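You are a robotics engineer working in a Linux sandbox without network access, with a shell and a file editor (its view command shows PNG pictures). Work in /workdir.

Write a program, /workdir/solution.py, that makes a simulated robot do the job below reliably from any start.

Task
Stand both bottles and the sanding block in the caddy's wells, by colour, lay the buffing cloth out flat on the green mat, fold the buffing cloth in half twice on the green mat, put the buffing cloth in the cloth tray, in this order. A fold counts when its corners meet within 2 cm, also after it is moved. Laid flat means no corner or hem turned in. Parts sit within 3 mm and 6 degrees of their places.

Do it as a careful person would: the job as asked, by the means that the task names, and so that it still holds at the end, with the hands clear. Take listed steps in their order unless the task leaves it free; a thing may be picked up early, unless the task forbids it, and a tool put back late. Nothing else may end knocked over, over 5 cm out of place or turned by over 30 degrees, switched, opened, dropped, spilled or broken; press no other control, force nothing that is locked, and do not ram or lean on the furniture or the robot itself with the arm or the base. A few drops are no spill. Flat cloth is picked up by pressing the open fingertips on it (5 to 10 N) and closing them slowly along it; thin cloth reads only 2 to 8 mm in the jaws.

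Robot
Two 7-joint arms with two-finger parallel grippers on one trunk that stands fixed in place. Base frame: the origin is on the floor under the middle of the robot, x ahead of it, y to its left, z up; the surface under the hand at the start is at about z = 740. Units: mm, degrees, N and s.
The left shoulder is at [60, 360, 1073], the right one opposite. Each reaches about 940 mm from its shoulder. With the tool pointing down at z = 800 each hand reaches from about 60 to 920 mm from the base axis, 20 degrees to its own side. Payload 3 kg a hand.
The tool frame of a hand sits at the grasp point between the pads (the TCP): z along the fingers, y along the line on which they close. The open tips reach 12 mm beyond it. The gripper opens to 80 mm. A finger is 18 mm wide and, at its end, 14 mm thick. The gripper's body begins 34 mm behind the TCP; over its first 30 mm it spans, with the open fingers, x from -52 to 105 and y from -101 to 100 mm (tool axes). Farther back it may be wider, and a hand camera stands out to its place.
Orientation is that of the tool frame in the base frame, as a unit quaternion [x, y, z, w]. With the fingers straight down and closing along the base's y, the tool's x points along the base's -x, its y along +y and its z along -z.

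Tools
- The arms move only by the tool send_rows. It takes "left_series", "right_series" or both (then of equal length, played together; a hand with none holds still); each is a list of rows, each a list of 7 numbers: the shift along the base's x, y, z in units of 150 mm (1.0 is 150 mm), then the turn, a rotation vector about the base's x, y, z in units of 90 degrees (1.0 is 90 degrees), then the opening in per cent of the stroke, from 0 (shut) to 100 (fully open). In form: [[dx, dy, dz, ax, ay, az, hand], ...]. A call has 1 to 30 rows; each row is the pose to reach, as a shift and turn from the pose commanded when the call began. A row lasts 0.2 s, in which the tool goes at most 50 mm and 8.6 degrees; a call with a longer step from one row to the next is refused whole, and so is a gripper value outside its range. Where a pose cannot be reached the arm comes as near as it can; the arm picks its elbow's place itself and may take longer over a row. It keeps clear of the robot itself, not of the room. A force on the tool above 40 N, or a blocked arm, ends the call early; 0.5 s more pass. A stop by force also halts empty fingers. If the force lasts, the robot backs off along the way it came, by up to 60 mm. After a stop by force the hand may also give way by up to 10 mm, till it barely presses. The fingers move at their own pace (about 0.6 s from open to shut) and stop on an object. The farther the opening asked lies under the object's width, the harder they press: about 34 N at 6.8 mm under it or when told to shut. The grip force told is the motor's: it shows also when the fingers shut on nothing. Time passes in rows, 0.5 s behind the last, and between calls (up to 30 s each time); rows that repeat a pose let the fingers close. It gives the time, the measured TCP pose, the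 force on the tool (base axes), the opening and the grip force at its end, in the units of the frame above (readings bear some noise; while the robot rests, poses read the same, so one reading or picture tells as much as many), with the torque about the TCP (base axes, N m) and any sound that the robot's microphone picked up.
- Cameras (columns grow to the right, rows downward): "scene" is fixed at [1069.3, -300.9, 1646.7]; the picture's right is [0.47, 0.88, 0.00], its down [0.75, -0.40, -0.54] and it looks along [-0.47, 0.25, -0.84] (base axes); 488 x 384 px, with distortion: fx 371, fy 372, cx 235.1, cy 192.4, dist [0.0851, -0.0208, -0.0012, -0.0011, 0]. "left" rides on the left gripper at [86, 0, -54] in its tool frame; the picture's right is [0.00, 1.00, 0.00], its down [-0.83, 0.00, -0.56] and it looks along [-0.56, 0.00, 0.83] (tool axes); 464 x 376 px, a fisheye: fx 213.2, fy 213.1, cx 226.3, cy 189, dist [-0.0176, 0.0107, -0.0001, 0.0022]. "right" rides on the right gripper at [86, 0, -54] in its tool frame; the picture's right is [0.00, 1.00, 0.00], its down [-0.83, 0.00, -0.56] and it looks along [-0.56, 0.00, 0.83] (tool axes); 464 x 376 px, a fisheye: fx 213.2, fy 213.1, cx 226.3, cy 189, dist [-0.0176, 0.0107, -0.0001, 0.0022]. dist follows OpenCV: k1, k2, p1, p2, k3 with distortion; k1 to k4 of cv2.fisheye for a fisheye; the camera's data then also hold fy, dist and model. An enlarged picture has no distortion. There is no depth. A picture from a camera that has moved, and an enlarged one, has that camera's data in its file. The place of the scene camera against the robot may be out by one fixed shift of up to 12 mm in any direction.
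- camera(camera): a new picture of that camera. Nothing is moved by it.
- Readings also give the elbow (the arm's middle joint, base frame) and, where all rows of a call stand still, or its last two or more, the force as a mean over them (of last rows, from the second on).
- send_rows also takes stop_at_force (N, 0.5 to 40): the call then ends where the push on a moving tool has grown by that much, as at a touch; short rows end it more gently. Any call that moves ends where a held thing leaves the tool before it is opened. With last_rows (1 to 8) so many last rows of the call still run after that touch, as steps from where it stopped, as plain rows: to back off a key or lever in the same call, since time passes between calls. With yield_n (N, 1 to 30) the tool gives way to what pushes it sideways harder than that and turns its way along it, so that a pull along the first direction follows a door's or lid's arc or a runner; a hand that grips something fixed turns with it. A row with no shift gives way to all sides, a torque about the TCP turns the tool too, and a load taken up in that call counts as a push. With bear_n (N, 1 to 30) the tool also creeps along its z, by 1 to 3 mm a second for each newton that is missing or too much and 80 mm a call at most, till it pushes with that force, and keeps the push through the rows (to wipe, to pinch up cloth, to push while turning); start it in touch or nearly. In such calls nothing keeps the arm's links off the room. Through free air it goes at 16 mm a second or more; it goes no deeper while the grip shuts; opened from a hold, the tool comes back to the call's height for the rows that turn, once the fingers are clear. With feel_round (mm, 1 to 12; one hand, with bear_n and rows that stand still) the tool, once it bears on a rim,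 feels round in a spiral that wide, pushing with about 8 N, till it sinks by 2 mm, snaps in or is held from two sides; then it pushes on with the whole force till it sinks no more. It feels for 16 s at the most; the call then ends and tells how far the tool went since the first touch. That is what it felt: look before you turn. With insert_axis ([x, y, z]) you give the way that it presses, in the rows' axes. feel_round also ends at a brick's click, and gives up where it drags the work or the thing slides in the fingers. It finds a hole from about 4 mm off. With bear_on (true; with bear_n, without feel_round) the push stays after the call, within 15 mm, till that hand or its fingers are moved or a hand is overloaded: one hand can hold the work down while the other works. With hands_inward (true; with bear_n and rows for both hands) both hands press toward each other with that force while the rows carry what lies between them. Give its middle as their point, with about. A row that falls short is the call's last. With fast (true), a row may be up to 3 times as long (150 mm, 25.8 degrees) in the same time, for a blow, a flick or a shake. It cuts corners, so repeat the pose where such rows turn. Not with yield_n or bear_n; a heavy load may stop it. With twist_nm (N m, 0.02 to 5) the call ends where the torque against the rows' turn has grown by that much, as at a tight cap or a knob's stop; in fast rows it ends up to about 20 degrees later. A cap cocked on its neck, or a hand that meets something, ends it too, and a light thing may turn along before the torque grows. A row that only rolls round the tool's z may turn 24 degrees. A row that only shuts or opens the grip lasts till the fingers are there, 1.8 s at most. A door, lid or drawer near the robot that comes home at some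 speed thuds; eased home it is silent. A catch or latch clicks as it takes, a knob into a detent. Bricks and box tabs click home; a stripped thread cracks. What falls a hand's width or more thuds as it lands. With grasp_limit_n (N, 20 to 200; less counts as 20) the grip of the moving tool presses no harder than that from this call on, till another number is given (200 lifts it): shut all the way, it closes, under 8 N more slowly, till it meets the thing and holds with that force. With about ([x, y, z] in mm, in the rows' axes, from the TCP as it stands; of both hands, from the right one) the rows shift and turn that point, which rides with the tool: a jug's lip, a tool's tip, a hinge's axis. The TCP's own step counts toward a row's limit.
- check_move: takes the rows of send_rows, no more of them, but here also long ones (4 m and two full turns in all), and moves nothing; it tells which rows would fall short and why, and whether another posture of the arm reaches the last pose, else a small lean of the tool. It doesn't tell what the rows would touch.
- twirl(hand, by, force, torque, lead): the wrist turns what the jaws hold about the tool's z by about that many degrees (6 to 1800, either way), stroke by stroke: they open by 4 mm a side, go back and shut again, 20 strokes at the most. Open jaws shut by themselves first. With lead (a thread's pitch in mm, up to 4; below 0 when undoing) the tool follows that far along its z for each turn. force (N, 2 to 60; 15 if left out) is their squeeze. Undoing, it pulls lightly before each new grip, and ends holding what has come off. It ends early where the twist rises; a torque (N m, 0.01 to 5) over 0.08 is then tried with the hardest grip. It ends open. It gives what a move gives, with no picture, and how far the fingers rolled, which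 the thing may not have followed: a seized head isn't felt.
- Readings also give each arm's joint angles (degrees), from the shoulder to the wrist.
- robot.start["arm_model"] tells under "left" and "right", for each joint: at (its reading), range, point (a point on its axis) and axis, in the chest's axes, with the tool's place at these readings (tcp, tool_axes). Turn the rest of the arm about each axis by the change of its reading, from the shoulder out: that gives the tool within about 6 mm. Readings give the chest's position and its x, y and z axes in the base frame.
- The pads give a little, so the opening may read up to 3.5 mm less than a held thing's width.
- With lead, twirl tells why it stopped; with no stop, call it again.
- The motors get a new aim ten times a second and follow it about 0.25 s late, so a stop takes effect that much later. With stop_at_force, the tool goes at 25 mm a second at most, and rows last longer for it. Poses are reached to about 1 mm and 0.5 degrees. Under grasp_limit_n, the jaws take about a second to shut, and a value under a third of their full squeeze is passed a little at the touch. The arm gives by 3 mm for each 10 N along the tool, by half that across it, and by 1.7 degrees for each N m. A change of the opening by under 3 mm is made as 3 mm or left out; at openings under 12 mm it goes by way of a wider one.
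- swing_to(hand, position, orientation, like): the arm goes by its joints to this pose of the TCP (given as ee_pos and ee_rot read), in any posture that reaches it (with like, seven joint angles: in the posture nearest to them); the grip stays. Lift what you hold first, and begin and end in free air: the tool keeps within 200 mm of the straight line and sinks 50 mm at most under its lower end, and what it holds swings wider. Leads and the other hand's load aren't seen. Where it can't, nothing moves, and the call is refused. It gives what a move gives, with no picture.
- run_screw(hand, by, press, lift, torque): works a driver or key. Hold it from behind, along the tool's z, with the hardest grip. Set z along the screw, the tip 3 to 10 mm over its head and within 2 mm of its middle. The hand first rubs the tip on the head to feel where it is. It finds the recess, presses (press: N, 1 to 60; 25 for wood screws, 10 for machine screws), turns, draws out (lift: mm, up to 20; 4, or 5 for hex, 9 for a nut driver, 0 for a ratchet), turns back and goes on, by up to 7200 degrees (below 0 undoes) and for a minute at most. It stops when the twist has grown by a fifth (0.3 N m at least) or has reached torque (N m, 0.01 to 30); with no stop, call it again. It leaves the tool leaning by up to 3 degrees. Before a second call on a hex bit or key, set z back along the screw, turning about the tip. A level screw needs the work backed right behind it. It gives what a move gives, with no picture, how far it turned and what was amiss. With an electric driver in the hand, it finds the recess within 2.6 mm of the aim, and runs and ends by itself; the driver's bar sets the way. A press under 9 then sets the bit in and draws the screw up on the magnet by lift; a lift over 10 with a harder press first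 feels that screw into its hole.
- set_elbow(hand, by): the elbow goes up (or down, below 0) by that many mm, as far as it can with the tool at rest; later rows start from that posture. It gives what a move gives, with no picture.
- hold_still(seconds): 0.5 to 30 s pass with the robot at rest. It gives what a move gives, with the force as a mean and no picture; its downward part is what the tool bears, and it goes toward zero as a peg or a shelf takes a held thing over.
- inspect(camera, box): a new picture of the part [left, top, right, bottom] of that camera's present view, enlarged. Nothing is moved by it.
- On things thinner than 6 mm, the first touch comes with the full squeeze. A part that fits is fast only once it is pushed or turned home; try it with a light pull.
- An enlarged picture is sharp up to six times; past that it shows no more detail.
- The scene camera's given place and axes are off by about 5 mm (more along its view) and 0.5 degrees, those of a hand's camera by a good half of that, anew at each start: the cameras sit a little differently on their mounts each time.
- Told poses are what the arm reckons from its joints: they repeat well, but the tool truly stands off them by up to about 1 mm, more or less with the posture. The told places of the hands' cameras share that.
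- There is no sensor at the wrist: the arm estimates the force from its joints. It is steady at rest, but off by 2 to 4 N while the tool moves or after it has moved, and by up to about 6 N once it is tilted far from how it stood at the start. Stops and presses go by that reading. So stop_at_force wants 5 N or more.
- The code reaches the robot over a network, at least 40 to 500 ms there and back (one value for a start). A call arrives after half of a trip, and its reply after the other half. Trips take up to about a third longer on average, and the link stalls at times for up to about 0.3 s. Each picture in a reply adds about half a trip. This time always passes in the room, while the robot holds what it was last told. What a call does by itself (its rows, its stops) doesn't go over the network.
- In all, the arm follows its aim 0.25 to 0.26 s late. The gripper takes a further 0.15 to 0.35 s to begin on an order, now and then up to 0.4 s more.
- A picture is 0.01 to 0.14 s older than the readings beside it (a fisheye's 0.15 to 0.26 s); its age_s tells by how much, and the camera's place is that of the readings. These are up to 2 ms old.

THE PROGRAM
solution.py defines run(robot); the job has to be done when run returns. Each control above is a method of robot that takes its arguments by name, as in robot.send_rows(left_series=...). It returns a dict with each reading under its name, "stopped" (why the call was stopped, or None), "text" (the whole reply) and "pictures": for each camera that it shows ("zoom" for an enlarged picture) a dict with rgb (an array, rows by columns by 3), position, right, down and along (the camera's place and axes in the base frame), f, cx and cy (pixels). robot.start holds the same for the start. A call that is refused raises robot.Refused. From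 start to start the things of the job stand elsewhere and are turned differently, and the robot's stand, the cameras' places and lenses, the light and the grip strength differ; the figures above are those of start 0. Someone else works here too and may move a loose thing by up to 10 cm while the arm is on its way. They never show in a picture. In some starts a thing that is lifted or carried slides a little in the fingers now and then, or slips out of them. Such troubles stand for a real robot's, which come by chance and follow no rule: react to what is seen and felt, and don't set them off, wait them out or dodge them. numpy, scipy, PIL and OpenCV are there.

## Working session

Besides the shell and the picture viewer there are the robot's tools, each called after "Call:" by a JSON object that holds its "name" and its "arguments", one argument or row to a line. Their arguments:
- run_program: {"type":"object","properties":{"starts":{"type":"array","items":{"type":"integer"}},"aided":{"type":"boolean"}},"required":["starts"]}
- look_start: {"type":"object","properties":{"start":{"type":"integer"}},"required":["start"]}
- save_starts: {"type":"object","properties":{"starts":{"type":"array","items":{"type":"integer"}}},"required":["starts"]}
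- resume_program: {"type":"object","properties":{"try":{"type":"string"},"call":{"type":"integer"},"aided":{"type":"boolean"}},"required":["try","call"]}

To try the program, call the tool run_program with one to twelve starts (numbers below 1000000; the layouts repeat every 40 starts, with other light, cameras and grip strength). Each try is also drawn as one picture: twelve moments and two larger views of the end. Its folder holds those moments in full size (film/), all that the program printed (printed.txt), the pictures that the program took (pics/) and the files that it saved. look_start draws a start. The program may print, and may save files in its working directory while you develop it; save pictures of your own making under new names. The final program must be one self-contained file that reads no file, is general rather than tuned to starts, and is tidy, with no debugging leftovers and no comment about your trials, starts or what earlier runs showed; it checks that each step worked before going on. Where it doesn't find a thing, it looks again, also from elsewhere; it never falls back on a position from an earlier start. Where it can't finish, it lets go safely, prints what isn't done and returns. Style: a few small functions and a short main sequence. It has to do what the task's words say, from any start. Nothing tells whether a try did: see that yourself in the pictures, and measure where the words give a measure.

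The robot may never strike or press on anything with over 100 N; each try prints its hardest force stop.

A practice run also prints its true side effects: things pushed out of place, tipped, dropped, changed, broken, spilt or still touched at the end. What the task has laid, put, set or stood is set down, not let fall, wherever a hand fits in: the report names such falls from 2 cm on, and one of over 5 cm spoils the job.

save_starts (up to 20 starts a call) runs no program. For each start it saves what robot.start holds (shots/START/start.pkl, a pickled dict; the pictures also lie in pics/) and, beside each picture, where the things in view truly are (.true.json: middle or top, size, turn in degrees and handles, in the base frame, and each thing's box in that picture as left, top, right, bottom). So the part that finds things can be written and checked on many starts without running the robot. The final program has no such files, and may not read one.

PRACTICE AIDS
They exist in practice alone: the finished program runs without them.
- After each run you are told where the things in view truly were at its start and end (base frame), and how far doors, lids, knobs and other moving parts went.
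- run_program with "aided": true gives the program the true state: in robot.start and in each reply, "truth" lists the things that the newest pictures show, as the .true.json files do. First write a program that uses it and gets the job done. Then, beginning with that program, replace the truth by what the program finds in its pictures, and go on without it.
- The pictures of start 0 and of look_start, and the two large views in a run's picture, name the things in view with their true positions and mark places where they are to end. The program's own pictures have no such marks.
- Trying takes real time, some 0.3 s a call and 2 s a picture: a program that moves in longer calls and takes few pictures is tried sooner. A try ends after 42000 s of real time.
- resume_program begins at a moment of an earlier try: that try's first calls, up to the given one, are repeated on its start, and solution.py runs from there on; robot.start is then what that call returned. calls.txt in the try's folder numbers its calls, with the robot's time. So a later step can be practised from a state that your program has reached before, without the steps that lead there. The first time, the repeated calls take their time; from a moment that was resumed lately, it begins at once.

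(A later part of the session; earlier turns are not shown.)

```bash
cd /workdir && wc -l src/*.py && cat src/f_spread.py
```

```text
   293 src/a_core.py
   186 src/b_see.py
   212 src/c1_partsee.py
   228 src/c2_parts.py
   165 src/d1_clothsee.py
   114 src/d2_stack.py
   219 src/e_hold.py
   261 src/f_spread.py
   270 src/g_fold.py
    51 src/h_main.py
  1999 total


# ---------------------------------------------------------------- spreading the cloth

TIP_GAP = 56.0          # opening for a pinch at a point of the outline
HEM_GAP, HEM_DEPTH = 38.0, 1.3      # scoop at a hem
END = 16                # from a corner to the middle of a scoop, along the hem
SPARE = 42              # the same for a whole hem: a grip would leave the corners curled
WIDTH = CLOTH - 2 * SPARE


class Hem:
    """A straight stretch of the outline that begins at a corner, with the two points at which it would be lifted.
    The side runs anticlockwise if sense is 1."""

    def __init__(self, side, sense, length, whole, cost):
        self.holds = a, b = side[[SPARE, length - SPARE] if whole else [END, length - (END if length > 110 else 8)]]
        self.tip, self.whole, self.cost, self.spots = side[0], whole, cost, None
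        self.middle, self.width, self.inward = (a + b) / 2, norm(b - a), sense * left_of(unit(b - a))
        self.angle = 90 + wrap(heading(b - a) - 90, 180)
        self.facing = np.sign(-self.inward @ left_of(way(self.angle)))


def likely_hems(view, quad):
    """The sides of a cloth that is nearly open; else the straight edges that cast little shadow, unlike folds."""
    if quad.matches(CLOTH - 6, CLOTH - 6, 32):
        for i in range(4):
            a, b = quad.corners[i - 1], quad.corners[i]
            length = int(norm(b - a))
            side = view.outline[np.linalg.norm(np.linspace(a, b, length)[:, None] - view.outline, axis=2).argmin(1)]
            yield Hem(side, 1, length, True, 60 + 2 * (CLOTH - length + norm(side[0] - a) + norm(side[-1] - b)))
    for corner, k in itertools.product(view.corners, (0, 1)):
        side = corner.sides[k]
        far = min(view.corners, key=lambda c: norm(c.tip - side[:int(CLOTH)][-1]))
        span = norm(far.tip - corner.tip)
        bulge = np.abs((side[:int(span) + 1] - corner.tip) @ left_of(unit(far.tip - corner.tip))).max()
        whole = CLOTH - 24 < span < CLOTH + 12 and bulge < 16
        length = int(span) if whole else min(corner.lengths[k], int(CLOTH))
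        light = corner.lights[k][8:max(length - 15, 25)].mean()
        if length >= 100 and light > 0.885 and (corner.doubt < 60 or length > 200):
            cost = 0.6 * (CLOTH - length) + 1500 * max(0, 0.95 - light) + corner.doubt + (far.doubt if whole else 80)
            yield Hem(side, 1 - 2 * k, length, whole, cost)


def step_cost(mat, points):
    """What it costs to have fingertips slide where they could catch the mat's edge."""
    return np.interp(mat.inset(points), (-60, -42, 12, 28), (0, 40, 40, 0)).sum()


def hem_grasp(mat, obstacles, middle, inward, width):
    """The cost and the poses, if there are any, of a scoop with both hands at a hem; they tilt along it where that helps."""
    angle, best = 90 + wrap(heading(inward), 180), (200, None)
    for tilt in (0, 7, -7, 16, -16, 26, -26):
        if best[0] > 25 + abs(tilt):
            spots = pair_poses(middle + (HEM_GAP - SHY) * inward, MAT + 15, angle, width, tilt * way(angle))
            cost = max(strain({h: scooping(q, inward, HEM_DEPTH, gap) for h, q in spots.items()}, obstacles, True)
                       for gap in (HEM_GAP, 0))
            best = (cost + abs(tilt), spots) if cost < min(130, best[0] - abs(tilt)) else best
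    return best[0] + step_cost(mat, [middle + s * width / 2 * way(angle) for s in (1, -1)]), best[1]


def hem_options(mat, view, obstacles):
    for hem in likely_hems(view, Quad(view.outline)):
        cost, hem.spots = hem_grasp(mat, obstacles, hem.middle, hem.inward, hem.width)
        if hem.spots:
            yield cost + hem.cost, hem


def trail_stations(centre, lead, angle, drag, width):
    """Lays a cloth that hangs by its hem, from the lower edge on. Dragging that edge unrolls what is tucked under it."""
    return [pair_poses(centre + run * lead, MAT + z, angle, width) for run, z in
            ((-150 - drag, 320), (-150 - drag, 285), (-125 - drag, 255), (112, 22))]


def overhang(mat, centre, angle, size):
    """How far a rectangle of cloth would stick out over the mat's edge; below zero it lies within."""
    return -mat.inset(put(box_body(*size, 0, 0), [*centre, 0, angle])[:, :2]).min()


def edge_cost(mat, centre, angle):
    return np.interp(overhang(mat, centre, angle, (CLOTH, CLOTH)), (-40, -10, 10, 100), (0, 25, 130, 300))


def easiest_lay(lays, width, obstacles):
    return min(((cost + sum(strain(s, obstacles) for s in trail_stations(*lay, width)[::3]), lay) for cost, lay in lays), key=first)


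def next_hem_cost(mat, obstacles, centre, out):
    """How hard it would be to take the hem on one side of a cloth that lies open round a point."""
    aside = np.abs(mat.local(put(box_body(CLOTH, CLOTH, 0, 0), [*centre, 0, heading(out)])[:, :2])[:, 1]).max()
    return (1.5 * hem_grasp(mat, obstacles, centre + (HALF + 10) * out, -out, WIDTH)[0] + max(0, aside - 200)
            + 0.1 * norm(centre - mat.centre))


def square_lays(mat, hem):
    """Ways to lay the cloth out on the mat by a whole hem, the same side up."""
    for angle, u, v, drag in itertools.product(mat.angle + np.arange(30, 151, 15), (0, -15, -30), (-35, 0, 35), (10, 35, 70)):
        if 40 < angle < 140:
            yield edge_cost(mat, mat.at(u, v), angle) + 0.5 * (70 - drag), (mat.at(u, v), hem.facing * left_of(way(angle)), angle, drag)


def turning_lays(mat, obstacles):
    """Ways to turn the cloth over by a whole hem, so that the opposite hem can be taken next."""
    for angle, u, v in itertools.product(mat.angle + np.array([75, 90, 105]), (0, -15, -35, -110, -140), (-50, -25, 0, 25, 50)):
        cost = next_hem_cost(mat, obstacles, mat.at(u, v), way(angle + 90)) + edge_cost(mat, mat.at(u, v), angle)
        yield cost, (mat.at(u, v), way(angle - 90), angle, 70)


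def slanting_lays(mat, obstacles, hem):
    """Ways to lay the cloth by part of a hem so that the held corner's other hem, which hangs straight, can be taken next."""
    for angle, u, v in itertools.product((38, 52, 128, 142), (0, -50, -100, -140), (-40, 0, 40)):
        out = way(angle) * np.sign((hem.holds[0] - hem.middle) @ way(hem.angle))
        cost = next_hem_cost(mat, obstacles, mat.at(u, v), out)
        for side in (1, -1):
            yield cost + 40 * (side != hem.facing), (mat.at(u, v) + (HALF - norm(hem.tip - hem.middle)) * out, side * left_of(way(angle)), angle, 25)


def trail_by_hem(rig, hem, centre, lead, angle, drag):
    """Scoops up a hem at two points, lifts the cloth clear and lays it down again."""
    lift = [pair_poses(hem.middle + 60 * hem.inward, MAT + 150, hem.angle, hem.width),
            *swing(hem.middle + 90 * hem.inward, hem.angle, centre - (150 + drag) * lead, angle, MAT + 320, hem.width)]
    return (scoop_old(rig, hem.spots, hem.inward, HEM_DEPTH, HEM_GAP) and carry(rig, lift, step=35, hold=5)
            and carry(rig, trail_stations(centre, lead, angle, drag, hem.width)[1:]))


def lane_cost(mat, obstacles, centre, angle):
    """How hard it would be to take the hems that may show once the cloth is drawn out along a line."""
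    cost = 2 * max(0, np.abs(mat.local([centre + s * 200 * way(angle) for s in (1, -1)])[:, 1]).max() - 185)
    cost += 4 * max(0, 125 - np.linalg.norm(obstacles - [*(centre + 180 * way(angle)), MAT + 90], axis=1).min())
    for side, (run, slant, length, chance) in itertools.product((1, -1), ((-190, 45, 130, 0.4), (190, 165, CLOTH, 0.2))):
        along = way(angle + side * slant)
        middle = centre + run * way(angle) + length / 2 * along
        cost += chance * hem_grasp(mat, obstacles, middle, side * np.sign(run) * left_of(along), min(length - 2 * END, WIDTH))[0]
    return cost + 0.1 * norm(centre - mat.centre)


def pinch_points(view, sideways):
    """Places for a pinch, with the way inward and a cost. The cloth is taken by a far corner; but if it is drawn out
    along its diagonal already, by the middle of a side."""
    reach = np.linalg.norm(view.outline - view.centre, axis=1)
    along = (view.outline - view.centre) @ unit(view.outline[reach.argmax()] - view.centre)
    if np.ptp(along) > 345 and view.area < 0.6 * CLOTH ** 2:
        log('  across')
        for i in range(0, len(along), 25):
            if abs(along[i]) < 70:
                yield view.outline[i] - 22 * view.normal[i], -view.normal[i], abs(along[i]) - reach[i]
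    else:
        for c in view.corners:
            inset = np.clip(20 / np.tan(np.radians(c.sharpness / 2)), 20, 35) if sideways else 22
            yield c.tip + inset * c.inward, c.inward, max(0, c.sharpness - 90) - norm(c.tip - view.centre) - 300 * np.mean(c.light)


def tip_options(mat, view, obstacles, lane, variant):
    """Ways to lift the cloth by one point of its outline and to draw it along a lane, so that its farthest corner
    trails behind. The variants differ in how it is pinched and how it is turned as it hangs."""
    lead = way(lane[1])
    start = lane[0] - 210 * lead
    for (xy, inward, extra), hand, flip in itertools.product(pinch_points(view, variant % 2), HANDS, (0, 180)):
        turn = flip + 90 * (variant % 2)
        yaw = yaw_for(hand, xy, heading(inward) + turn)
        cost, spot = min(((awkwardness(hand, q, obstacles) + norm(q[4:6]), q) for q in
                          (resting(pose(xy, 0, yaw, tilt * way(yaw), TIP_GAP), MAT) for tilt in (0, 20, -20))), key=first)
        top = pose(start, MAT + 440, yaw_for(hand, lane[0], heading(-lead) + turn + 55 * (variant // 2 % 3)), gap=0)
        path = [changed(spot, xy=xy + 60 * inward, z=MAT + 260, gap=0), top, changed(top, z=top[2] - 45),
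                changed(top, xy=start + 50 * lead, z=top[2] - 85), changed(top, xy=start + 390 * lead, z=MAT + 35)]
        cost += sum(strain({hand: q}, obstacles) + max(0, -SIDE[hand] * q[1] - 100) for q in path[1::3])
        yield cost + extra + step_cost(mat, [xy]), (hand, spot, path)


def trail_by_tip(rig, hand, spot, path):
    stations = [{hand: q} for q in path]
    return pinch(rig, {hand: spot}, 10) and carry(rig, stations[:2], step=45, hold=5) and carry(rig, stations[2:])


def lies_flat(mat, view):
    on_mat = np.mean(mat.inset(view.plan.points[view.mask.ravel(), :2]) > 0)
    return Quad(view.outline).matches(CLOTH, CLOTH, 14) and min(on_mat, view.area / CLOTH ** 2) > 0.965


def flaws(view, quad):
    """The blunt corners and rolled hems of an open cloth: a point of the edge and the way inward for each."""
    found = [(c, quad.inward(c)) for c in quad.corners if np.linalg.norm(view.outline - c, axis=1).min() > 8]
    curls = view.curls()
    for i in np.argsort(-curls)[:np.sum(curls > 0.2)]:
        middle = min(quad.middles, key=lambda m: norm(m - view.outline[i]))
        inward = unit(quad.centre - middle)
        edge = middle + np.clip((view.outline[i] - middle) @ left_of(inward), 26 - HALF, HALF - 26) * left_of(inward)
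        if all(norm(edge - other) > 60 for other, _ in found):
            found.append((edge, inward))
    return found[:4]


def slack_lines(view, quad):
    """The lines across an open cloth that waves have shortened most: by how much, and their two ends."""
    lines = []
    for k, share in itertools.product((0, 1), (0.09, 0.5, 0.91)):
        c = np.roll(quad.corners, k, axis=0)
        a, b = (view.outline[np.linalg.norm(view.outline - p, axis=1).argmin()] for p in c[[0, 3]] + share * (c[[1, 2]] - c[[0, 3]]))
        lines.append((CLOTH - norm(b - a), a, b))
    log('  slack', [round(line[0]) for line in lines])
    return [line for line in sorted(lines, key=first, reverse=True)[:3] if line[0] > 7]


def smooth_out(rig, mat, tray, view):
    """Unrolls the edges of a cloth that is nearly flat, and draws out its waves. Returns a new view of it."""
    for turn in range(4):
        quad = Quad(view.outline)
        dbg_smooth(rig, view, quad)
        if (not quad.matches(CLOTH - 10, CLOTH - 10, 36) or mat.inset(quad.middles).min() < -15
                or turn > 1 and lies_flat(mat, view)):
            break
        edges, lines = ([], slack_lines(view, quad)) if turn % 2 else (flaws(view, quad), [])
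        for edge, inward in edges:
            smooth(rig, edge, inward, HEM_DEPTH)
        for slack, a, b in lines:
            for end, inward in ((a, unit(b - a)), (b, unit(a - b))):
                nudge(rig, end + 24 * inward, inward, -min(slack + 3, 22) * inward, MAT)
        if edges or lines:
            view = find_cloth(rig, mat, tray)
            dbg(rig, 'topc', view)
    return view


def spread_cloth(rig, mat, tray, corner=None):
    """Lifts and lays the cloth till it lies flat on the mat. A folded cloth is first taken at its open corner.
    Returns its sides."""
    obstacles = rig.obstacles
    lanes = sorted(((mat.at(u, v), mat.angle + turn) for u in (0, -60, -120, -170) for v in (-50, 0, 50)
                    for turn in range(-90, 91, 30)), key=lambda lane: lane_cost(mat, obstacles, *lane))
    missed, by_tip, by_hem, by_whole = [], 0, 0 if corner is None else 99, 0

    def penalty(xy):
        return 170 * sum(norm(xy[:2] - m[:2]) < 45 for m in missed) + (0 if corner is None or by_tip else 9 * norm(xy[:2] - corner))

    for attempt in range(45):
        view = find_cloth(rig, mat, tray)
        dbg(rig, 'top', view)
        view = smooth_out(rig, mat, tray, view)
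        if lies_flat(mat, view):
            return Quad(view.outline)
        cost, hem = min(((c + penalty(h.middle), h) for c, h in hem_options(mat, view, obstacles)), key=first, default=(np.inf, None))
        by_hem += 1
        if cost > 330 + 5 * attempt or by_hem > (16 if view.area > 0.8 * CLOTH ** 2 else 3):
            lane = lanes[by_tip % 3]
            hand, spot, path = min(tip_options(mat, view, obstacles, lane, by_tip), key=lambda o: o[0] + penalty(o[1][1]))[1]
            log('  -> tip', '.', mat.local(lane[0]).round(), round(lane[1] - mat.angle))
            done, place, by_tip, by_hem, by_whole = trail_by_tip(rig, hand, spot, path), spot, by_tip + 1, 0, 0
        else:
            by_whole = (by_whole + 1) % 4 if hem.whole else 0
            lays = turning_lays(mat, obstacles) if by_whole else slanting_lays(mat, obstacles, hem)
            if by_whole % 2:
                lays = itertools.chain(square_lays(mat, hem), ((c + (600 if hem.facing > 0 else 80), lay) for c, lay in lays))
            c2, lay = easiest_lay(lays, hem.width, obstacles)
            log('  ->', ('slant', 'SQUARE', 'turn', 'SQUARE')[by_whole], f'{cost:.0f}w{hem.width:.0f}', hem.middle.round(), round(hem.angle), round(c2), mat.local(lay[0]).round(), round(heading(lay[1])), round(lay[2]), lay[3])
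            done, place = trail_by_hem(rig, hem, *lay), hem.middle
        held = [rig.pos(h)[:2] for h in HANDS if rig.aim[h][6] < 1]
        if done:
            let_go(rig, [h for h in HANDS if rig.aim[h][6] < 1])
        missed = (held if by_hem == 0 and by_tip % 4 != 1 else []) if done else missed + [place]
        put_down(rig, mat)
    raise Failed('the cloth does not lie flat')
```

```bash
cd /workdir && cat src/g_fold.py src/h_main.py dev/q.py dev/b.sh dev/k8.py
```

```text
# ---------------------------------------------------------------- folding and stowing the cloth

FOLD_GAP, LANDING = 50.0, 33.0      # scoop for the first fold, and how far short of the lower hem it ends
END_GAP, END_DEPTH, END_LANDING = 45.0, 1.9, 44.0       # the same at the end of the once folded cloth
END_INSET, END_WIDTH = 30.0, 100.0                      # from its open side to the first hand, and on to the second
SPINE_GAP, SPINE_DEPTH = 44.0, 3.1                      # scoop at the second crease
NEST = 14.0                         # the inner layer gains this much in the second fold
SHORT = np.array([[10], [3], [0], [0]])                 # how far the four layers draw back on the way to the tray
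SHEAR = np.array([[1], [0.65], [0.25], [0]])            # how far the four layers follow a sliding finger


def seen_near(rig, hand, mat, xy):
    """The points of cloth round a place on the mat, from that place, as the camera of a holding hand shows them."""
    plan = Plan(picture(rig, hand), xy, 70, MAT + 3, 0.7)
    mask = ndimage.binary_opening(cloth_mask(plan, mat), iterations=2)
    return plan.points[mask.ravel(), :2] - xy


def corner_near(rig, hand, mat, xy, back, out):
    """The corner of the lying cloth near a place, whose two edges face these ways."""
    points = seen_near(rig, hand, mat, xy)
    if len(points) < 500:
        return xy
    points = points[np.linalg.norm(points - points[np.argmax(points @ (out + back))], axis=1) < 30]
    return xy + np.percentile(points @ back, 98) * back + np.percentile(points @ out, 99) * out


def at_edge(spots, outline, inward, gap):
    """The poses of a scoop, each shifted to where the edge truly is in front of its fingers."""
    def shift(xy):
        points = outline[np.abs((outline - xy) @ left_of(inward)) < 13] - xy
        return min(points @ inward, default=SHY - gap) + gap - SHY

    return {h: changed(q, xy=q[:2] + shift(q[:2] + TIP * finger_way(q)[:2]) * inward) for h, q in spots.items()}


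def smooth_corner(rig, corner, across, along):
    """Smooths a corner next to a grip: twice across the edge that was gripped, and once along it."""
    for inset in (13, 36):
        smooth(rig, corner + inset * along + 6 * across, across, END_DEPTH)
    smooth(rig, corner + 6 * along + 18 * across, along, END_DEPTH)


def uncurl(rig, sheet, corner):
    """Bends a corner of the flat cloth down if it curls up: a ridge is raised next to its tip, and drawn out again."""
    inward = sheet.inward(corner)
    for least in (13, 7, 4, 4):
        stack = Stack(rig, corner, inward, MAT)
        dbg_curl(rig, stack)
        if stack.curl < 3:
            return
        smooth(rig, stack.top[:2] - 0.3 * stack.tip[2] * inward, inward, HEM_DEPTH, 40, (12, 33, least, 50), -1)


def zigzag(start, angle, steps):
    return [pair_poses(start + run * way(angle - 90), MAT + z, angle, WIDTH) for run, z in steps]


def reaching_pair(middle, z, angle):
    """Both hands one behind the other, tilted as far as the farther one needs it and lifted clear of the bench."""
    for tilt in range(0, 31, 2):
        poses = pair_poses(middle, z, angle, END_WIDTH, tilt * np.sign(way(angle)[0]) * way(angle))
        if all(stretch(h, q) < ARM_SPAN for h, q in poses.items()):
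            break
    lift = max(0, 9 - min(map(body_height, poses.values())))
    return {h: changed(q, z=z + lift) for h, q in poses.items()}


def end_over_end(obstacles, a, b):
    """The cost, the poses to scoop and those to carry for the easiest way to lay corner a of the once folded cloth
    onto corner b. Its open side runs between them and faces the robot."""
    options, inward = [], unit(b - a)
    across = -left_of(inward) * np.sign(inward[1])
    start = a + (END_INSET + END_WIDTH / 2) * across
    for hand, tilt in itertools.product(HANDS, (0, 7)):
        angle = 90 + wrap(heading(-SIDE[hand] * across) - 90)
        spots = pair_poses(start + (END_GAP - SHY) * inward, MAT + 17, angle, END_WIDTH, tilt * across)
        path = [reaching_pair(start + run * inward + 2 * across, MAT + z, angle)
                for run, z in ((105, 88), (HALF, 108), (200, 96), (norm(b - a) - END_LANDING, 48))]
        cost = (strain({h: scooping(q, inward, END_DEPTH, END_GAP) for h, q in spots.items()}, obstacles, True)
                + strain(path[-1], obstacles, True) + tilt)
        options.append((cost, spots, path))
    return min(options, key=first)


def place_for_folds(mat, obstacles, side):
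    """Where the open side of the once folded cloth is best laid, for its end on this side to be folded over:
    its middle and its angle."""
    def cost(start, angle):
        end = side * HALF * way(angle)
        return (sum(end_over_end(obstacles, start + error + end, start + error - end)[0] for error in ((8, -15), (8, 15)))
                + sum(strain(s, obstacles) for s in zigzag(start - end / 12, angle, [(210, 130), (LANDING, 22)]))
                + 6 * max(0, 20 + overhang(mat, start + HALF / 2 * way(angle - 90), angle, (CLOTH, HALF))))

    return min(((mat.at(u + 2.4 * abs(turn), v), mat.angle + 90 + side * turn)
                for u in (-168, -181) for v in range(-40, 41, 16) for turn in range(0, 25, 6)), key=lambda place: cost(*place))


def lay_half_over(rig, mat, sheet, side, start, angle):
    """Lifts the flat cloth by its near hem, lays half of it away from the robot and the other half back on top,
    onto the lower corners as they are seen. Returns those corners."""
    (_, spots), middle = min(((hem_grasp(mat, rig.obstacles, m, unit(sheet.centre - m), WIDTH), m) for m in sheet.middles
                              if m[0] < sheet.centre[0] - 60), key=lambda o: o[0][0])
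    inward = unit(sheet.centre - middle)
    facing = heading(inward) + 90
    lift = zigzag(middle, facing, [(60, 150)]) + swing(middle + 90 * inward, facing, start - 66 * way(angle - 90), angle, MAT + 315, WIDTH)
    require(spots and scoop(rig, at_edge(spots, sheet.outline, inward, FOLD_GAP), inward, HEM_DEPTH, FOLD_GAP) and carry(rig, lift, hold=5)
            and carry(rig, zigzag(start, angle, ((-66, 270), (210, 130), (170, 108), (120, 78))), step=22, hold=1), 'the first fold was not made')
    for steps in ([(LANDING + 30, 62)], [(LANDING + 12, 38), (LANDING, 22)]):
        left, right = (corner_near(rig, h, mat, start + SIDE[h] * HALF * way(angle), way(angle + 90), SIDE[h] * way(angle))
                       for h in HANDS)
        log('  corners', left.round(), right.round(), ((left + right) / 2 - start).round())
        start, angle = (left + right) / 2 - side * 6 * way(angle), heading(left - right)
        require(carry(rig, zigzag(start, angle, steps), step=15, hold=1), 'the first fold was not made')
    let_go(rig, HANDS)
    for end in (1, -1):
        smooth_corner(rig, start + end * HALF * way(angle), way(angle - 90), -end * way(angle))
    return left, right


def take_end(rig, spots, near, inward):
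    """Grips both layers at an end by their faces. The hand at the crease goes first and raises the edge for the other one."""
    far, spots = OTHER[near], {**spots, near: changed(spots[near], xy=spots[near][:2] - 12 * inward)}
    raised = changed(spots[far], xy=spots[far][:2] + 12 * inward + 13 * unit((spots[near] - spots[far])[:2]), z=MAT + 52)
    depths = pin(rig, spots, inward, END_DEPTH, END_GAP)
    return (depths and gather(rig, {far: spots[far]}, inward, depths, END_GAP) and carry(rig, [{far: raised}], step=10, exact=True)
            and gather(rig, {near: spots[near]}, inward, depths, END_GAP))


def lay_end_over(rig, strip, a, b):
    """Lays the end of the once folded cloth that has corner a onto the one with corner b.
    The opening hands go on forward as far as there is room, so that the gripped edge does not fall back."""
    inward, (cost, spots, path) = unit(b - a), end_over_end(rig.obstacles, a, b)
    near = min(HANDS, key=lambda h: norm(spots[h][:2] - a))
    if not take_end(rig, at_edge(spots, strip.outline, inward, END_GAP), near, inward):
        return False
    dbg_end(rig, near, inward, 'shut')
    if not carry(rig, path[:2], step=18, hold=1, exact=True):
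        return False
    dbg_end(rig, near, inward, 'up')
    if not carry(rig, path[2:], step=18, hold=1, exact=True):
        return False
    room = next((run for run in range(30, 0, -5) if all(clearance(changed(q, xy=q[:2] + run * inward), rig.obstacles) > 6
                                                        for q in path[-1].values())), 0)
    log('RESULT fold2', near, round(cost), rig.opening(near), rig.opening(OTHER[near]), room, '@', rig.robot.calls)
    rig.grip(HANDS, [16, 30])
    rig.move({h: [changed(q, xy=q[:2] + room * inward, z=q[2] + up, gap=30) for up in (5, 90)] for h, q in path[-1].items()}, step=10)
    return True


def spine_of(square, lead):
    """The middle of the second crease, which faces about this way, and the way that it faces."""
    middles = np.roll(square.middles, -np.argmax(square.middles @ lead), axis=0)
    return middles[0], unit(middles[0] - middles[2] + left_of(middles[3] - middles[1]))


def draw_into_tray(rig, hand, tray, square, lead):
    """Takes the folded cloth by its second crease, which faces this way, and draws it over the rim into the tray.
    The grip is well away from the open side, where it would pull the layers apart."""
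    middle, lead = spine_of(square, lead)
    middle, into = middle - SIDE[hand] * 28 * left_of(lead), SIDE[hand] * tray.axes[1]
    spots = at_edge({hand: pose(middle, MAT + 17, yaw_for(hand, middle, heading(lead) + 90, 180), gap=0)}, square.outline, -lead, SPINE_GAP)
    q = spots[hand]
    path = [changed(q, z=830)] + [changed(q, xy=tray.at(u, SIDE[hand] * v), z=z, yaw=q[3] + wrap(heading(into) - heading(lead)))
                                  for u, v, z in ((-8, -110, 830), (22, 15, 830), (31, 48, 800), (36, 68, TRAY_FLOOR + 20))]
    if not scoop(rig, spots, -lead, SPINE_DEPTH, SPINE_GAP):
        return False
    dbg_end(rig, hand, -lead, 'spine')
    if not carry(rig, [{hand: p} for p in path], step=15, hold=1):
        return False
    dbg_end(rig, hand, -into, 'laid')
    let_go(rig, [hand])
    return True


def folded_shape(rig, mat, xy, long):
    """The sides of the folded cloth round a place, which must be half as wide as the cloth and this long."""
    view = see_cloth(rig, mat, xy, long / 2 + 62)
    dbg(rig, 's', view)
    quad = Quad(view.outline)
    log('RESULT shape', np.round(quad.spans), round(quad.blunt), round(quad.ragged), 'call', rig.robot.calls)
    require(quad.matches(HALF + 5, long, 32), 'the cloth is not folded in half')
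    return quad


def match_pairs(rig, strip, corners, aims):
    """Slides the upper corners of the once folded cloth to these offsets from the lower ones.
    Returns guesses at the two corners of each end."""
    ends, unsure = [scattered([*corner, MAT], 0, 5) for corner in corners], {0, 1}
    for attempt, k in itertools.product(range(4), (1, 0)):
        if k in unsure:
            inward = strip.inward(corners[k])
            stack = Stack(rig, corners[k], inward, MAT)
            ends[k] = stack.sift(scattered(ends[k], 0, 1.5), SHEAR[::3])
            dbg_stack(rig, stack, ends[k])
            shift = (ends[k][:, 1].mean(0) - stack.top)[:2] + aims[k]
            if attempt == 3 or norm(shift) < 5 + 1.5 * attempt:
                require(norm(shift) < 10 + rig.slack and apart(ends[k][..., :2]).mean() < 20, 'the corners of the first fold do not meet')
                unsure.remove(k)
            else:
                nudge(rig, stack.top[:2] + 22 * inward, inward, shift, MAT)
                unsure |= {1 - k} if norm(shift) > 17 else set()
    return ends


def match_stack(rig, square, guesses, floor, limit):
    """Slides the upper layers at the open corner onto the lower ones. Takes and returns guesses at the four corners."""
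    shifts = np.mgrid[-30:31:2, -30:31:2, :1].reshape(3, -1).T
    for attempt in range(5):
        corner = guesses[:, 3, :2].mean(0)
        inward = square.inward(corner)
        stack = Stack(rig, corner, inward, floor)
        guesses = stack.sift(scattered(guesses, 0, 3, 2, 1.2), SHEAR)
        dbg_stack(rig, stack, guesses)
        gap, shift = min(((apart(guesses[:200] + SHEAR * s).mean() + 0.15 * norm(s), s) for s in shifts), key=first)
        if floor == MAT and not attempt and stack.tip[2] > 14:
            smooth(rig, stack.top[:2], inward, END_DEPTH)
        elif attempt == 4 or np.percentile(apart(guesses), 80) < 14 + attempt or gap > apart(guesses[:200]).mean() - 0.7:
            break
        else:
            nudge(rig, stack.top[:2] + 24 * inward, inward, 1.15 * shift[:2] - inward, floor)
    require(stack.neat > 0.92 - 0.008 * (limit - 16.5 + rig.slack), 'a corner of the cloth is turned in')
    require(np.median(apart(guesses)) < limit + rig.slack / 4, 'the corners of the folded cloth do not meet')
    return guesses


def fold_once(rig, mat, sheet, side):
    """Folds the flat cloth in half. Returns guesses at the corners that meet at each end, those on this side first."""
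    for corner in sheet.corners:
        uncurl(rig, sheet, corner)
    sheet = Quad(see_cloth(rig, mat, sheet.centre).outline)
    a, b = lay_half_over(rig, mat, sheet, side, *place_for_folds(mat, rig.obstacles, side))[::side]
    strip = folded_shape(rig, mat, mat.at(-70, 0), CLOTH)
    out = 2 * unit(strip.middles[3] - strip.centre)
    return match_pairs(rig, strip, (a, b), (NEST * unit(b - a) + out, 2 * unit(b - a) + out))


def fold_again(rig, mat, ends):
    """Folds the cloth in half once more, its first end onto the other.
    Returns its sides, the way that the new crease faces, and guesses at the corners."""
    a, b = (guesses[:, 1, :2].mean(0) for guesses in ends)
    ahead, offset = np.array([*unit(b - a), 0]), 0.8 * (ends[0][:, 0] - ends[0][:, 1])
    guesses = ends[1][:, [1, 1, 0, 1]]
    guesses[:, 1] += offset + np.outer(NEST + 2 - 2 * offset @ ahead, ahead)
    for _ in range(3):
        strip = folded_shape(rig, mat, mat.at(-70, 0), CLOTH)
        if lay_end_over(rig, strip, a, b):
            square = folded_shape(rig, mat, strip.centre + (b - a) / 4, HALF + 5)
            return square, unit(a - b), match_stack(rig, square, scattered(guesses, 0, 7, 2.5, 1), MAT, 19.5)
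        let_go(rig, HANDS)
    raise Failed('the second fold was not made')


def stow(rig, mat, tray, square, lead, guesses):
    """Puts the folded cloth in the tray, and sets its corners right again. The lower ones keep their place against the crease."""
    hand = 'left' if mat.local(tray.centre)[1] > 0 else 'right'
    for _ in range(3):
        square = folded_shape(rig, mat, square.centre, HALF + 5)
        if draw_into_tray(rig, hand, tray, square, lead):
            stowed = folded_shape(rig, mat, tray.centre, HALF + 5)
            log('RESULT in tray', (tray.local(stowed.centre) * [1, SIDE[hand]]).round(), round(tray.inset(stowed.outline).min()), round(SIDE[hand] * wrap(heading(stowed.middles[0] - stowed.middles[2]) - tray.angle, 90)))
            require(tray.inset(stowed.outline).min() > -6, 'the cloth does not lie in the tray')
            (old, faced), (new, faces) = spine_of(square, lead), spine_of(stowed, SIDE[hand] * tray.axes[1])
            moved = put((guesses + SHORT * [*faced, 0] - [*old, MAT]).reshape(-1, 3),
                        [*(new - 4 * faces), TRAY_FLOOR, heading(faces) - heading(faced)]).reshape(guesses.shape)
            return match_stack(rig, stowed, scattered(scattered(moved, 5), 0, 4, 2, 0), TRAY_FLOOR, 16.5)
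        put_down(rig, mat)
    raise Failed('the cloth was not put in the tray')


# ---------------------------------------------------------------- the job

def find_tray(rig, tray, caddy):
    """Looks where the tray stands now, and notes its rim and the caddy as the things to keep clear of."""
    cam = look_down(rig, nearer_hand(tray.centre), tray.centre, 230)
    tray = find_sheet([cam], 'blue', TRAY_SIZE, TRAY_RIM - 3) or survey(rig, tray)[1]
    rim = [[*tray.at(*p), TRAY_RIM] for t in np.linspace(-105, 105, 15) for edge in (-105, 105) for p in ((t, edge), (edge, t))]
    rig.obstacles = np.vstack([caddy, rim])
    log('tray', (tray.centre - rig.robot.T['cloth tray_top']['top'][:2]).round(), round(wrap(tray.angle - rig.robot.T['cloth tray_top']['yaw'], 90)))
    return tray


def do_cloth(rig, mat, tray, caddy):
    """Spreads the cloth, folds it twice and stows it. Where a step goes wrong, it is spread anew."""
    side, open_corner = int(np.sign(mat.local(tray.centre)[1])), None
    for attempts_left in range(11, -1, -1):
        try:
            tray = find_tray(rig, tray, caddy)
            sheet, open_corner = spread_cloth(rig, mat, tray, open_corner), None
            dbg_flat(rig, mat, sheet, side)
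            open_corner = mat.at(-190, -side * HALF)
            ends = fold_once(rig, mat, sheet, side)
            folded = fold_again(rig, mat, ends)
            tray = find_tray(rig, tray, caddy)
            open_corner = tray.at(-HALF / 2, -side * HALF / 2)
            stow(rig, mat, tray, *folded)
            dbg_done(rig)
            return
        except Failed as problem:
            dbg_failed(rig, problem)
            put_down(rig, mat)
            if not attempts_left:
                raise


def run(robot):
    robot = Spy(robot)  # DBG
    rig = Rig(robot)
    robot.rig = rig  # DBG
    try:
        mat, tray = survey(rig)
        rig.obstacles = caddy = fill_caddy(rig, mat, tray)
        for hand in HANDS:
            mat = measure_mat(rig, hand, mat)
        rig.mat_dbg = (mat.centre, mat.angle, mat.size)  # DBG
        do_cloth(rig, mat, tray, caddy)
    except (Failed, robot.Refused) as problem:
        print('The job is not done:', problem)
    park(rig)

def begin(robot,m=None):
    robot=Spy(robot); rig=Rig(robot); robot.rig=rig
    t=truth(robot.start,'green mat'); mat=Rect(t['top'],wrap(t['yaw'],90),MAT_SIZE); rig.mat_dbg=(mat.centre,mat.angle,mat.size)
    t=truth(robot.start,'cloth tray','top'); rig.tray=Rect(t['top'],t['yaw'],(210,210)); robot.keep(robot.start); rig.obstacles=fake_obstacles(rig,mat,rig.tray)
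    return rig,mat
def fake_obstacles(rig,mat,tray):
    T=rig.robot.T; parts=make_parts(); sd=-np.sign(mat.local(tray.centre)[1]); caddy=np.array([*mat.at(-70*sd,270*sd),BENCH,mat.angle+90+90*sd])
    P=[put(p.shape.skin,p.seat(caddy)) for p in parts]+[put(p.shape.skin,[*T[p.name]['centre'][:2],BENCH,T[p.name]['yaw']]) for p in parts if p.name in T]
    P.append([[*tray.at(*p),TRAY_RIM] for t in np.linspace(-105,105,15) for e in (-105,105) for p in ((t,e),(e,t))])
    return np.vstack(P)
def state(rig,mat,name,xy=None,half=200):
    v=see_cloth(rig,mat,mat.at(-50,0) if xy is None else xy,half); dbg(rig,name,v); return Quad(v.outline)
def dbg_side(rig,xy,half=90):
    hand=nearer_hand(xy); _n[0]+=1; cv2.imwrite(f'd{_n[0]:02d}_s.png',picture(rig,hand,put(box_body(2*half,2*half,0,25),[*xy,MAT,0]))['rgb'][::-1,::-1,::-1])
def stack(rig,e,o):
    C=corners(rig)[rig.order]; return ' '.join(f'{(c-C[0])[:2]@e:.0f},{(c-C[0])[:2]@o:.0f},{c[2]-C[0][2]:.0f}' for c in C[1:])+f' => {spread_of(rig)}'
def dbg_stack(rig,S,G):
    cams,corner,inward,floor=S.dbg,S.origin[:2],-S.axes[1,:2],S.origin[2]
    _n[0]+=1; C=corners(rig); side=rig.side; e,o=(way(heading(-inward)+s*side*45) for s in (1,-1))
    near=np.linalg.norm(C[:,:2]-corner,axis=1)<130; kind='tray' if floor>MAT else 'square' if near.sum()>2 else 'strip'
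    if kind=='strip':
        e,o=(e,o) if o[0]<e[0] else (-o,e); top=list(rig.top); low=[i for i in range(4) if i not in top]; f=lambda i:C[i,:2]@e
        rig.order=[max(low,key=f),max(top,key=f),min(top,key=f),min(low,key=f)]
    O=rig.order; ids=O if kind!='strip' else O[:2] if near[O[0]] else O[:1:-1]; base=C[ids[0]]
    F=lambda c:f'{(c-base)[:2]@e:.0f},{(c-base)[:2]@o:.0f},{c[2]-base[2]:.0f}'
    pickle.dump(dict(cams=cams,cam=cams[1],c=corner,inward=inward,C=C,order=O,ids=ids,floor=floor,e=e,o=o),open(f'c{_n[0]:03d}_{kind}.pkl','wb'))
    E=np.linalg.norm(G.mean(0)-C[list(ids)][::-1],axis=1); err=''.join(f' e{n}{v:.0f}' for n,v in zip('tshb' if len(E)>2 else 'tb',E) if v>7)
    log('RESULT',kind+('' if kind!='strip' else 'B' if ids[0]==O[0] else 'A'),' '.join(F(C[i]) for i in ids[1:])+(' =%d/%d~%.0f'%(*spread_of(rig),np.median(apart(G))) if kind!='strip' else '')+(f' n{100*S.neat:.0f}' if S.neat<(0.93 if kind!='strip' else 0.85) else '')+err,'@',rig.robot.calls)
def cycle(rig,mat,tray,sheet):
    side=rig.side=int(np.sign(mat.local(tray.centre)[1])); rig.top=np.argsort(corners(rig)[:,0])[:2]
    ends=fold_once(rig,mat,sheet,side); rig.open_corner=ends[1][0,:2]
    square,lead=fold_again(rig,mat,ends); rig.open_corner=tray.at(-70,-70*side)
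    stow(rig,mat,tray,square,lead); log('RESULT DONE',spread_of(rig))
BUDGET=2600
class TimeUp(Failed): pass
def dbg_flat(rig,mat,sheet,side):
    rig.side=side; rig.top=np.argsort(corners(rig)[:,:2]@(sheet.middles[1]-sheet.middles[3]))[:2]
    log('RESULT flat',np.round(sheet.spans),round(sheet.blunt),round(sheet.ragged),rig.truth_cloth['lies_open'],rig.truth_cloth['top_z'],'call',rig.robot.calls,'real',round(time.time()-_T0))
def dbg_done(rig):
    log('RESULT DONE',spread_of(rig),'real',round(time.time()-_T0))
def dbg_failed(rig,problem):
    log('RESULT FAILED',problem,'real',round(time.time()-_T0))
    if time.time()-_T0>BUDGET: raise Failed('time')
def dbg_ridge(rig,mat,strip,away): log('RESULT ridge @',rig.robot.calls)
def dbg_clamp(rig,away):
    snap(rig,min(HANDS,key=lambda h:rig.pos(h)[:2]@away),'clamp',45); log('RESULT clamp',[rig.opening(h) for h in HANDS],'@',rig.robot.calls)
def dbg_smooth(rig,view,quad):
    if time.time()-_T0>BUDGET+1700: raise Failed('time')
    if quad.matches(CLOTH - 6, CLOTH - 6, 32): log('RESULT smooth',len(flaws(view,quad)),f'curl {view.curls().max():.2f} area {view.area/CLOTH**2:.3f}',round(quad.blunt),round(quad.ragged),rig.truth_cloth['lies_open'],rig.truth_cloth['top_z'],f'd{_n[0]}','@',rig.robot.calls)
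def dbg_end(rig,hand,e,name):
    snap(rig,hand,name,70); o=left_of(e)*np.sign(e[1]); log('RESULT',name,stack(rig,e,o).split(' =>')[0]+('' if name not in('spine','laid') else f' w{rig.opening(hand)}'))
def dbg_tips(rig,view,tips):
    _n[0]+=1; p=view.plan; im=p.rgb[:,:,::-1].copy(); px=lambda k:tuple(((np.array(k[:2])-p.origin)/p.grain).astype(int).tolist())
    for i,c in zip(rig.order,((0,0,255),(0,255,255),(255,128,0),(255,0,255))): cv2.circle(im,px(corners(rig)[i]),2,c,1)
    for t in tips: cv2.drawMarker(im,px(t),(255,255,255),0,5)
    cv2.imwrite(f'd{_n[0]:02d}_tips.png',im[50:-50,50:-50])
def dbg_think(rig,c,shift):
    C=corners(rig)[rig.order[::-1]]; E=(c-C)[:,:2]; E=E-np.median(E,0)
    log('RESULT think',f'{apart(c[:,:2]):.0f}/{apart(c):.0f}',' '.join(f'e{"tshb"[i]}{norm(E[i]):.0f}' for i in range(4) if norm(E[i])>6))
def dbg_look(rig,e,name):
    rig.robot.camera(camera='scene'); o=left_of(e)*np.sign(e[1]); log('RESULT',name,stack(rig,e,o).split(' =>')[0])
def dbg_curl(rig,S):
    _n[0]+=1; C=corners(rig); k=np.linalg.norm(C-S.origin,axis=1).argmin()
    pickle.dump(dict(cams=S.dbg,c=S.origin[:2],inward=-S.axes[1,:2],C=C,ids=[k],floor=MAT),open(f'k{_n[0]:03d}_flat.pkl','wb'))
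    log('RESULT curl',f'{k}:{C[k,2]-743:.0f}~{S.curl:.0f}','@',rig.robot.calls)
#!/bin/bash
cd /workdir; cat $(ls src/[a-y]*.py) dev/dbg.py "$@" > solution.py; python3 -c "import solution"
BUDGET=0
def require(c,p):
    if not c and ('not meet' in p or 'turned in' in p): log('RESULT WOULD',p.split()[-3])
    elif not c: raise Failed(p)
```

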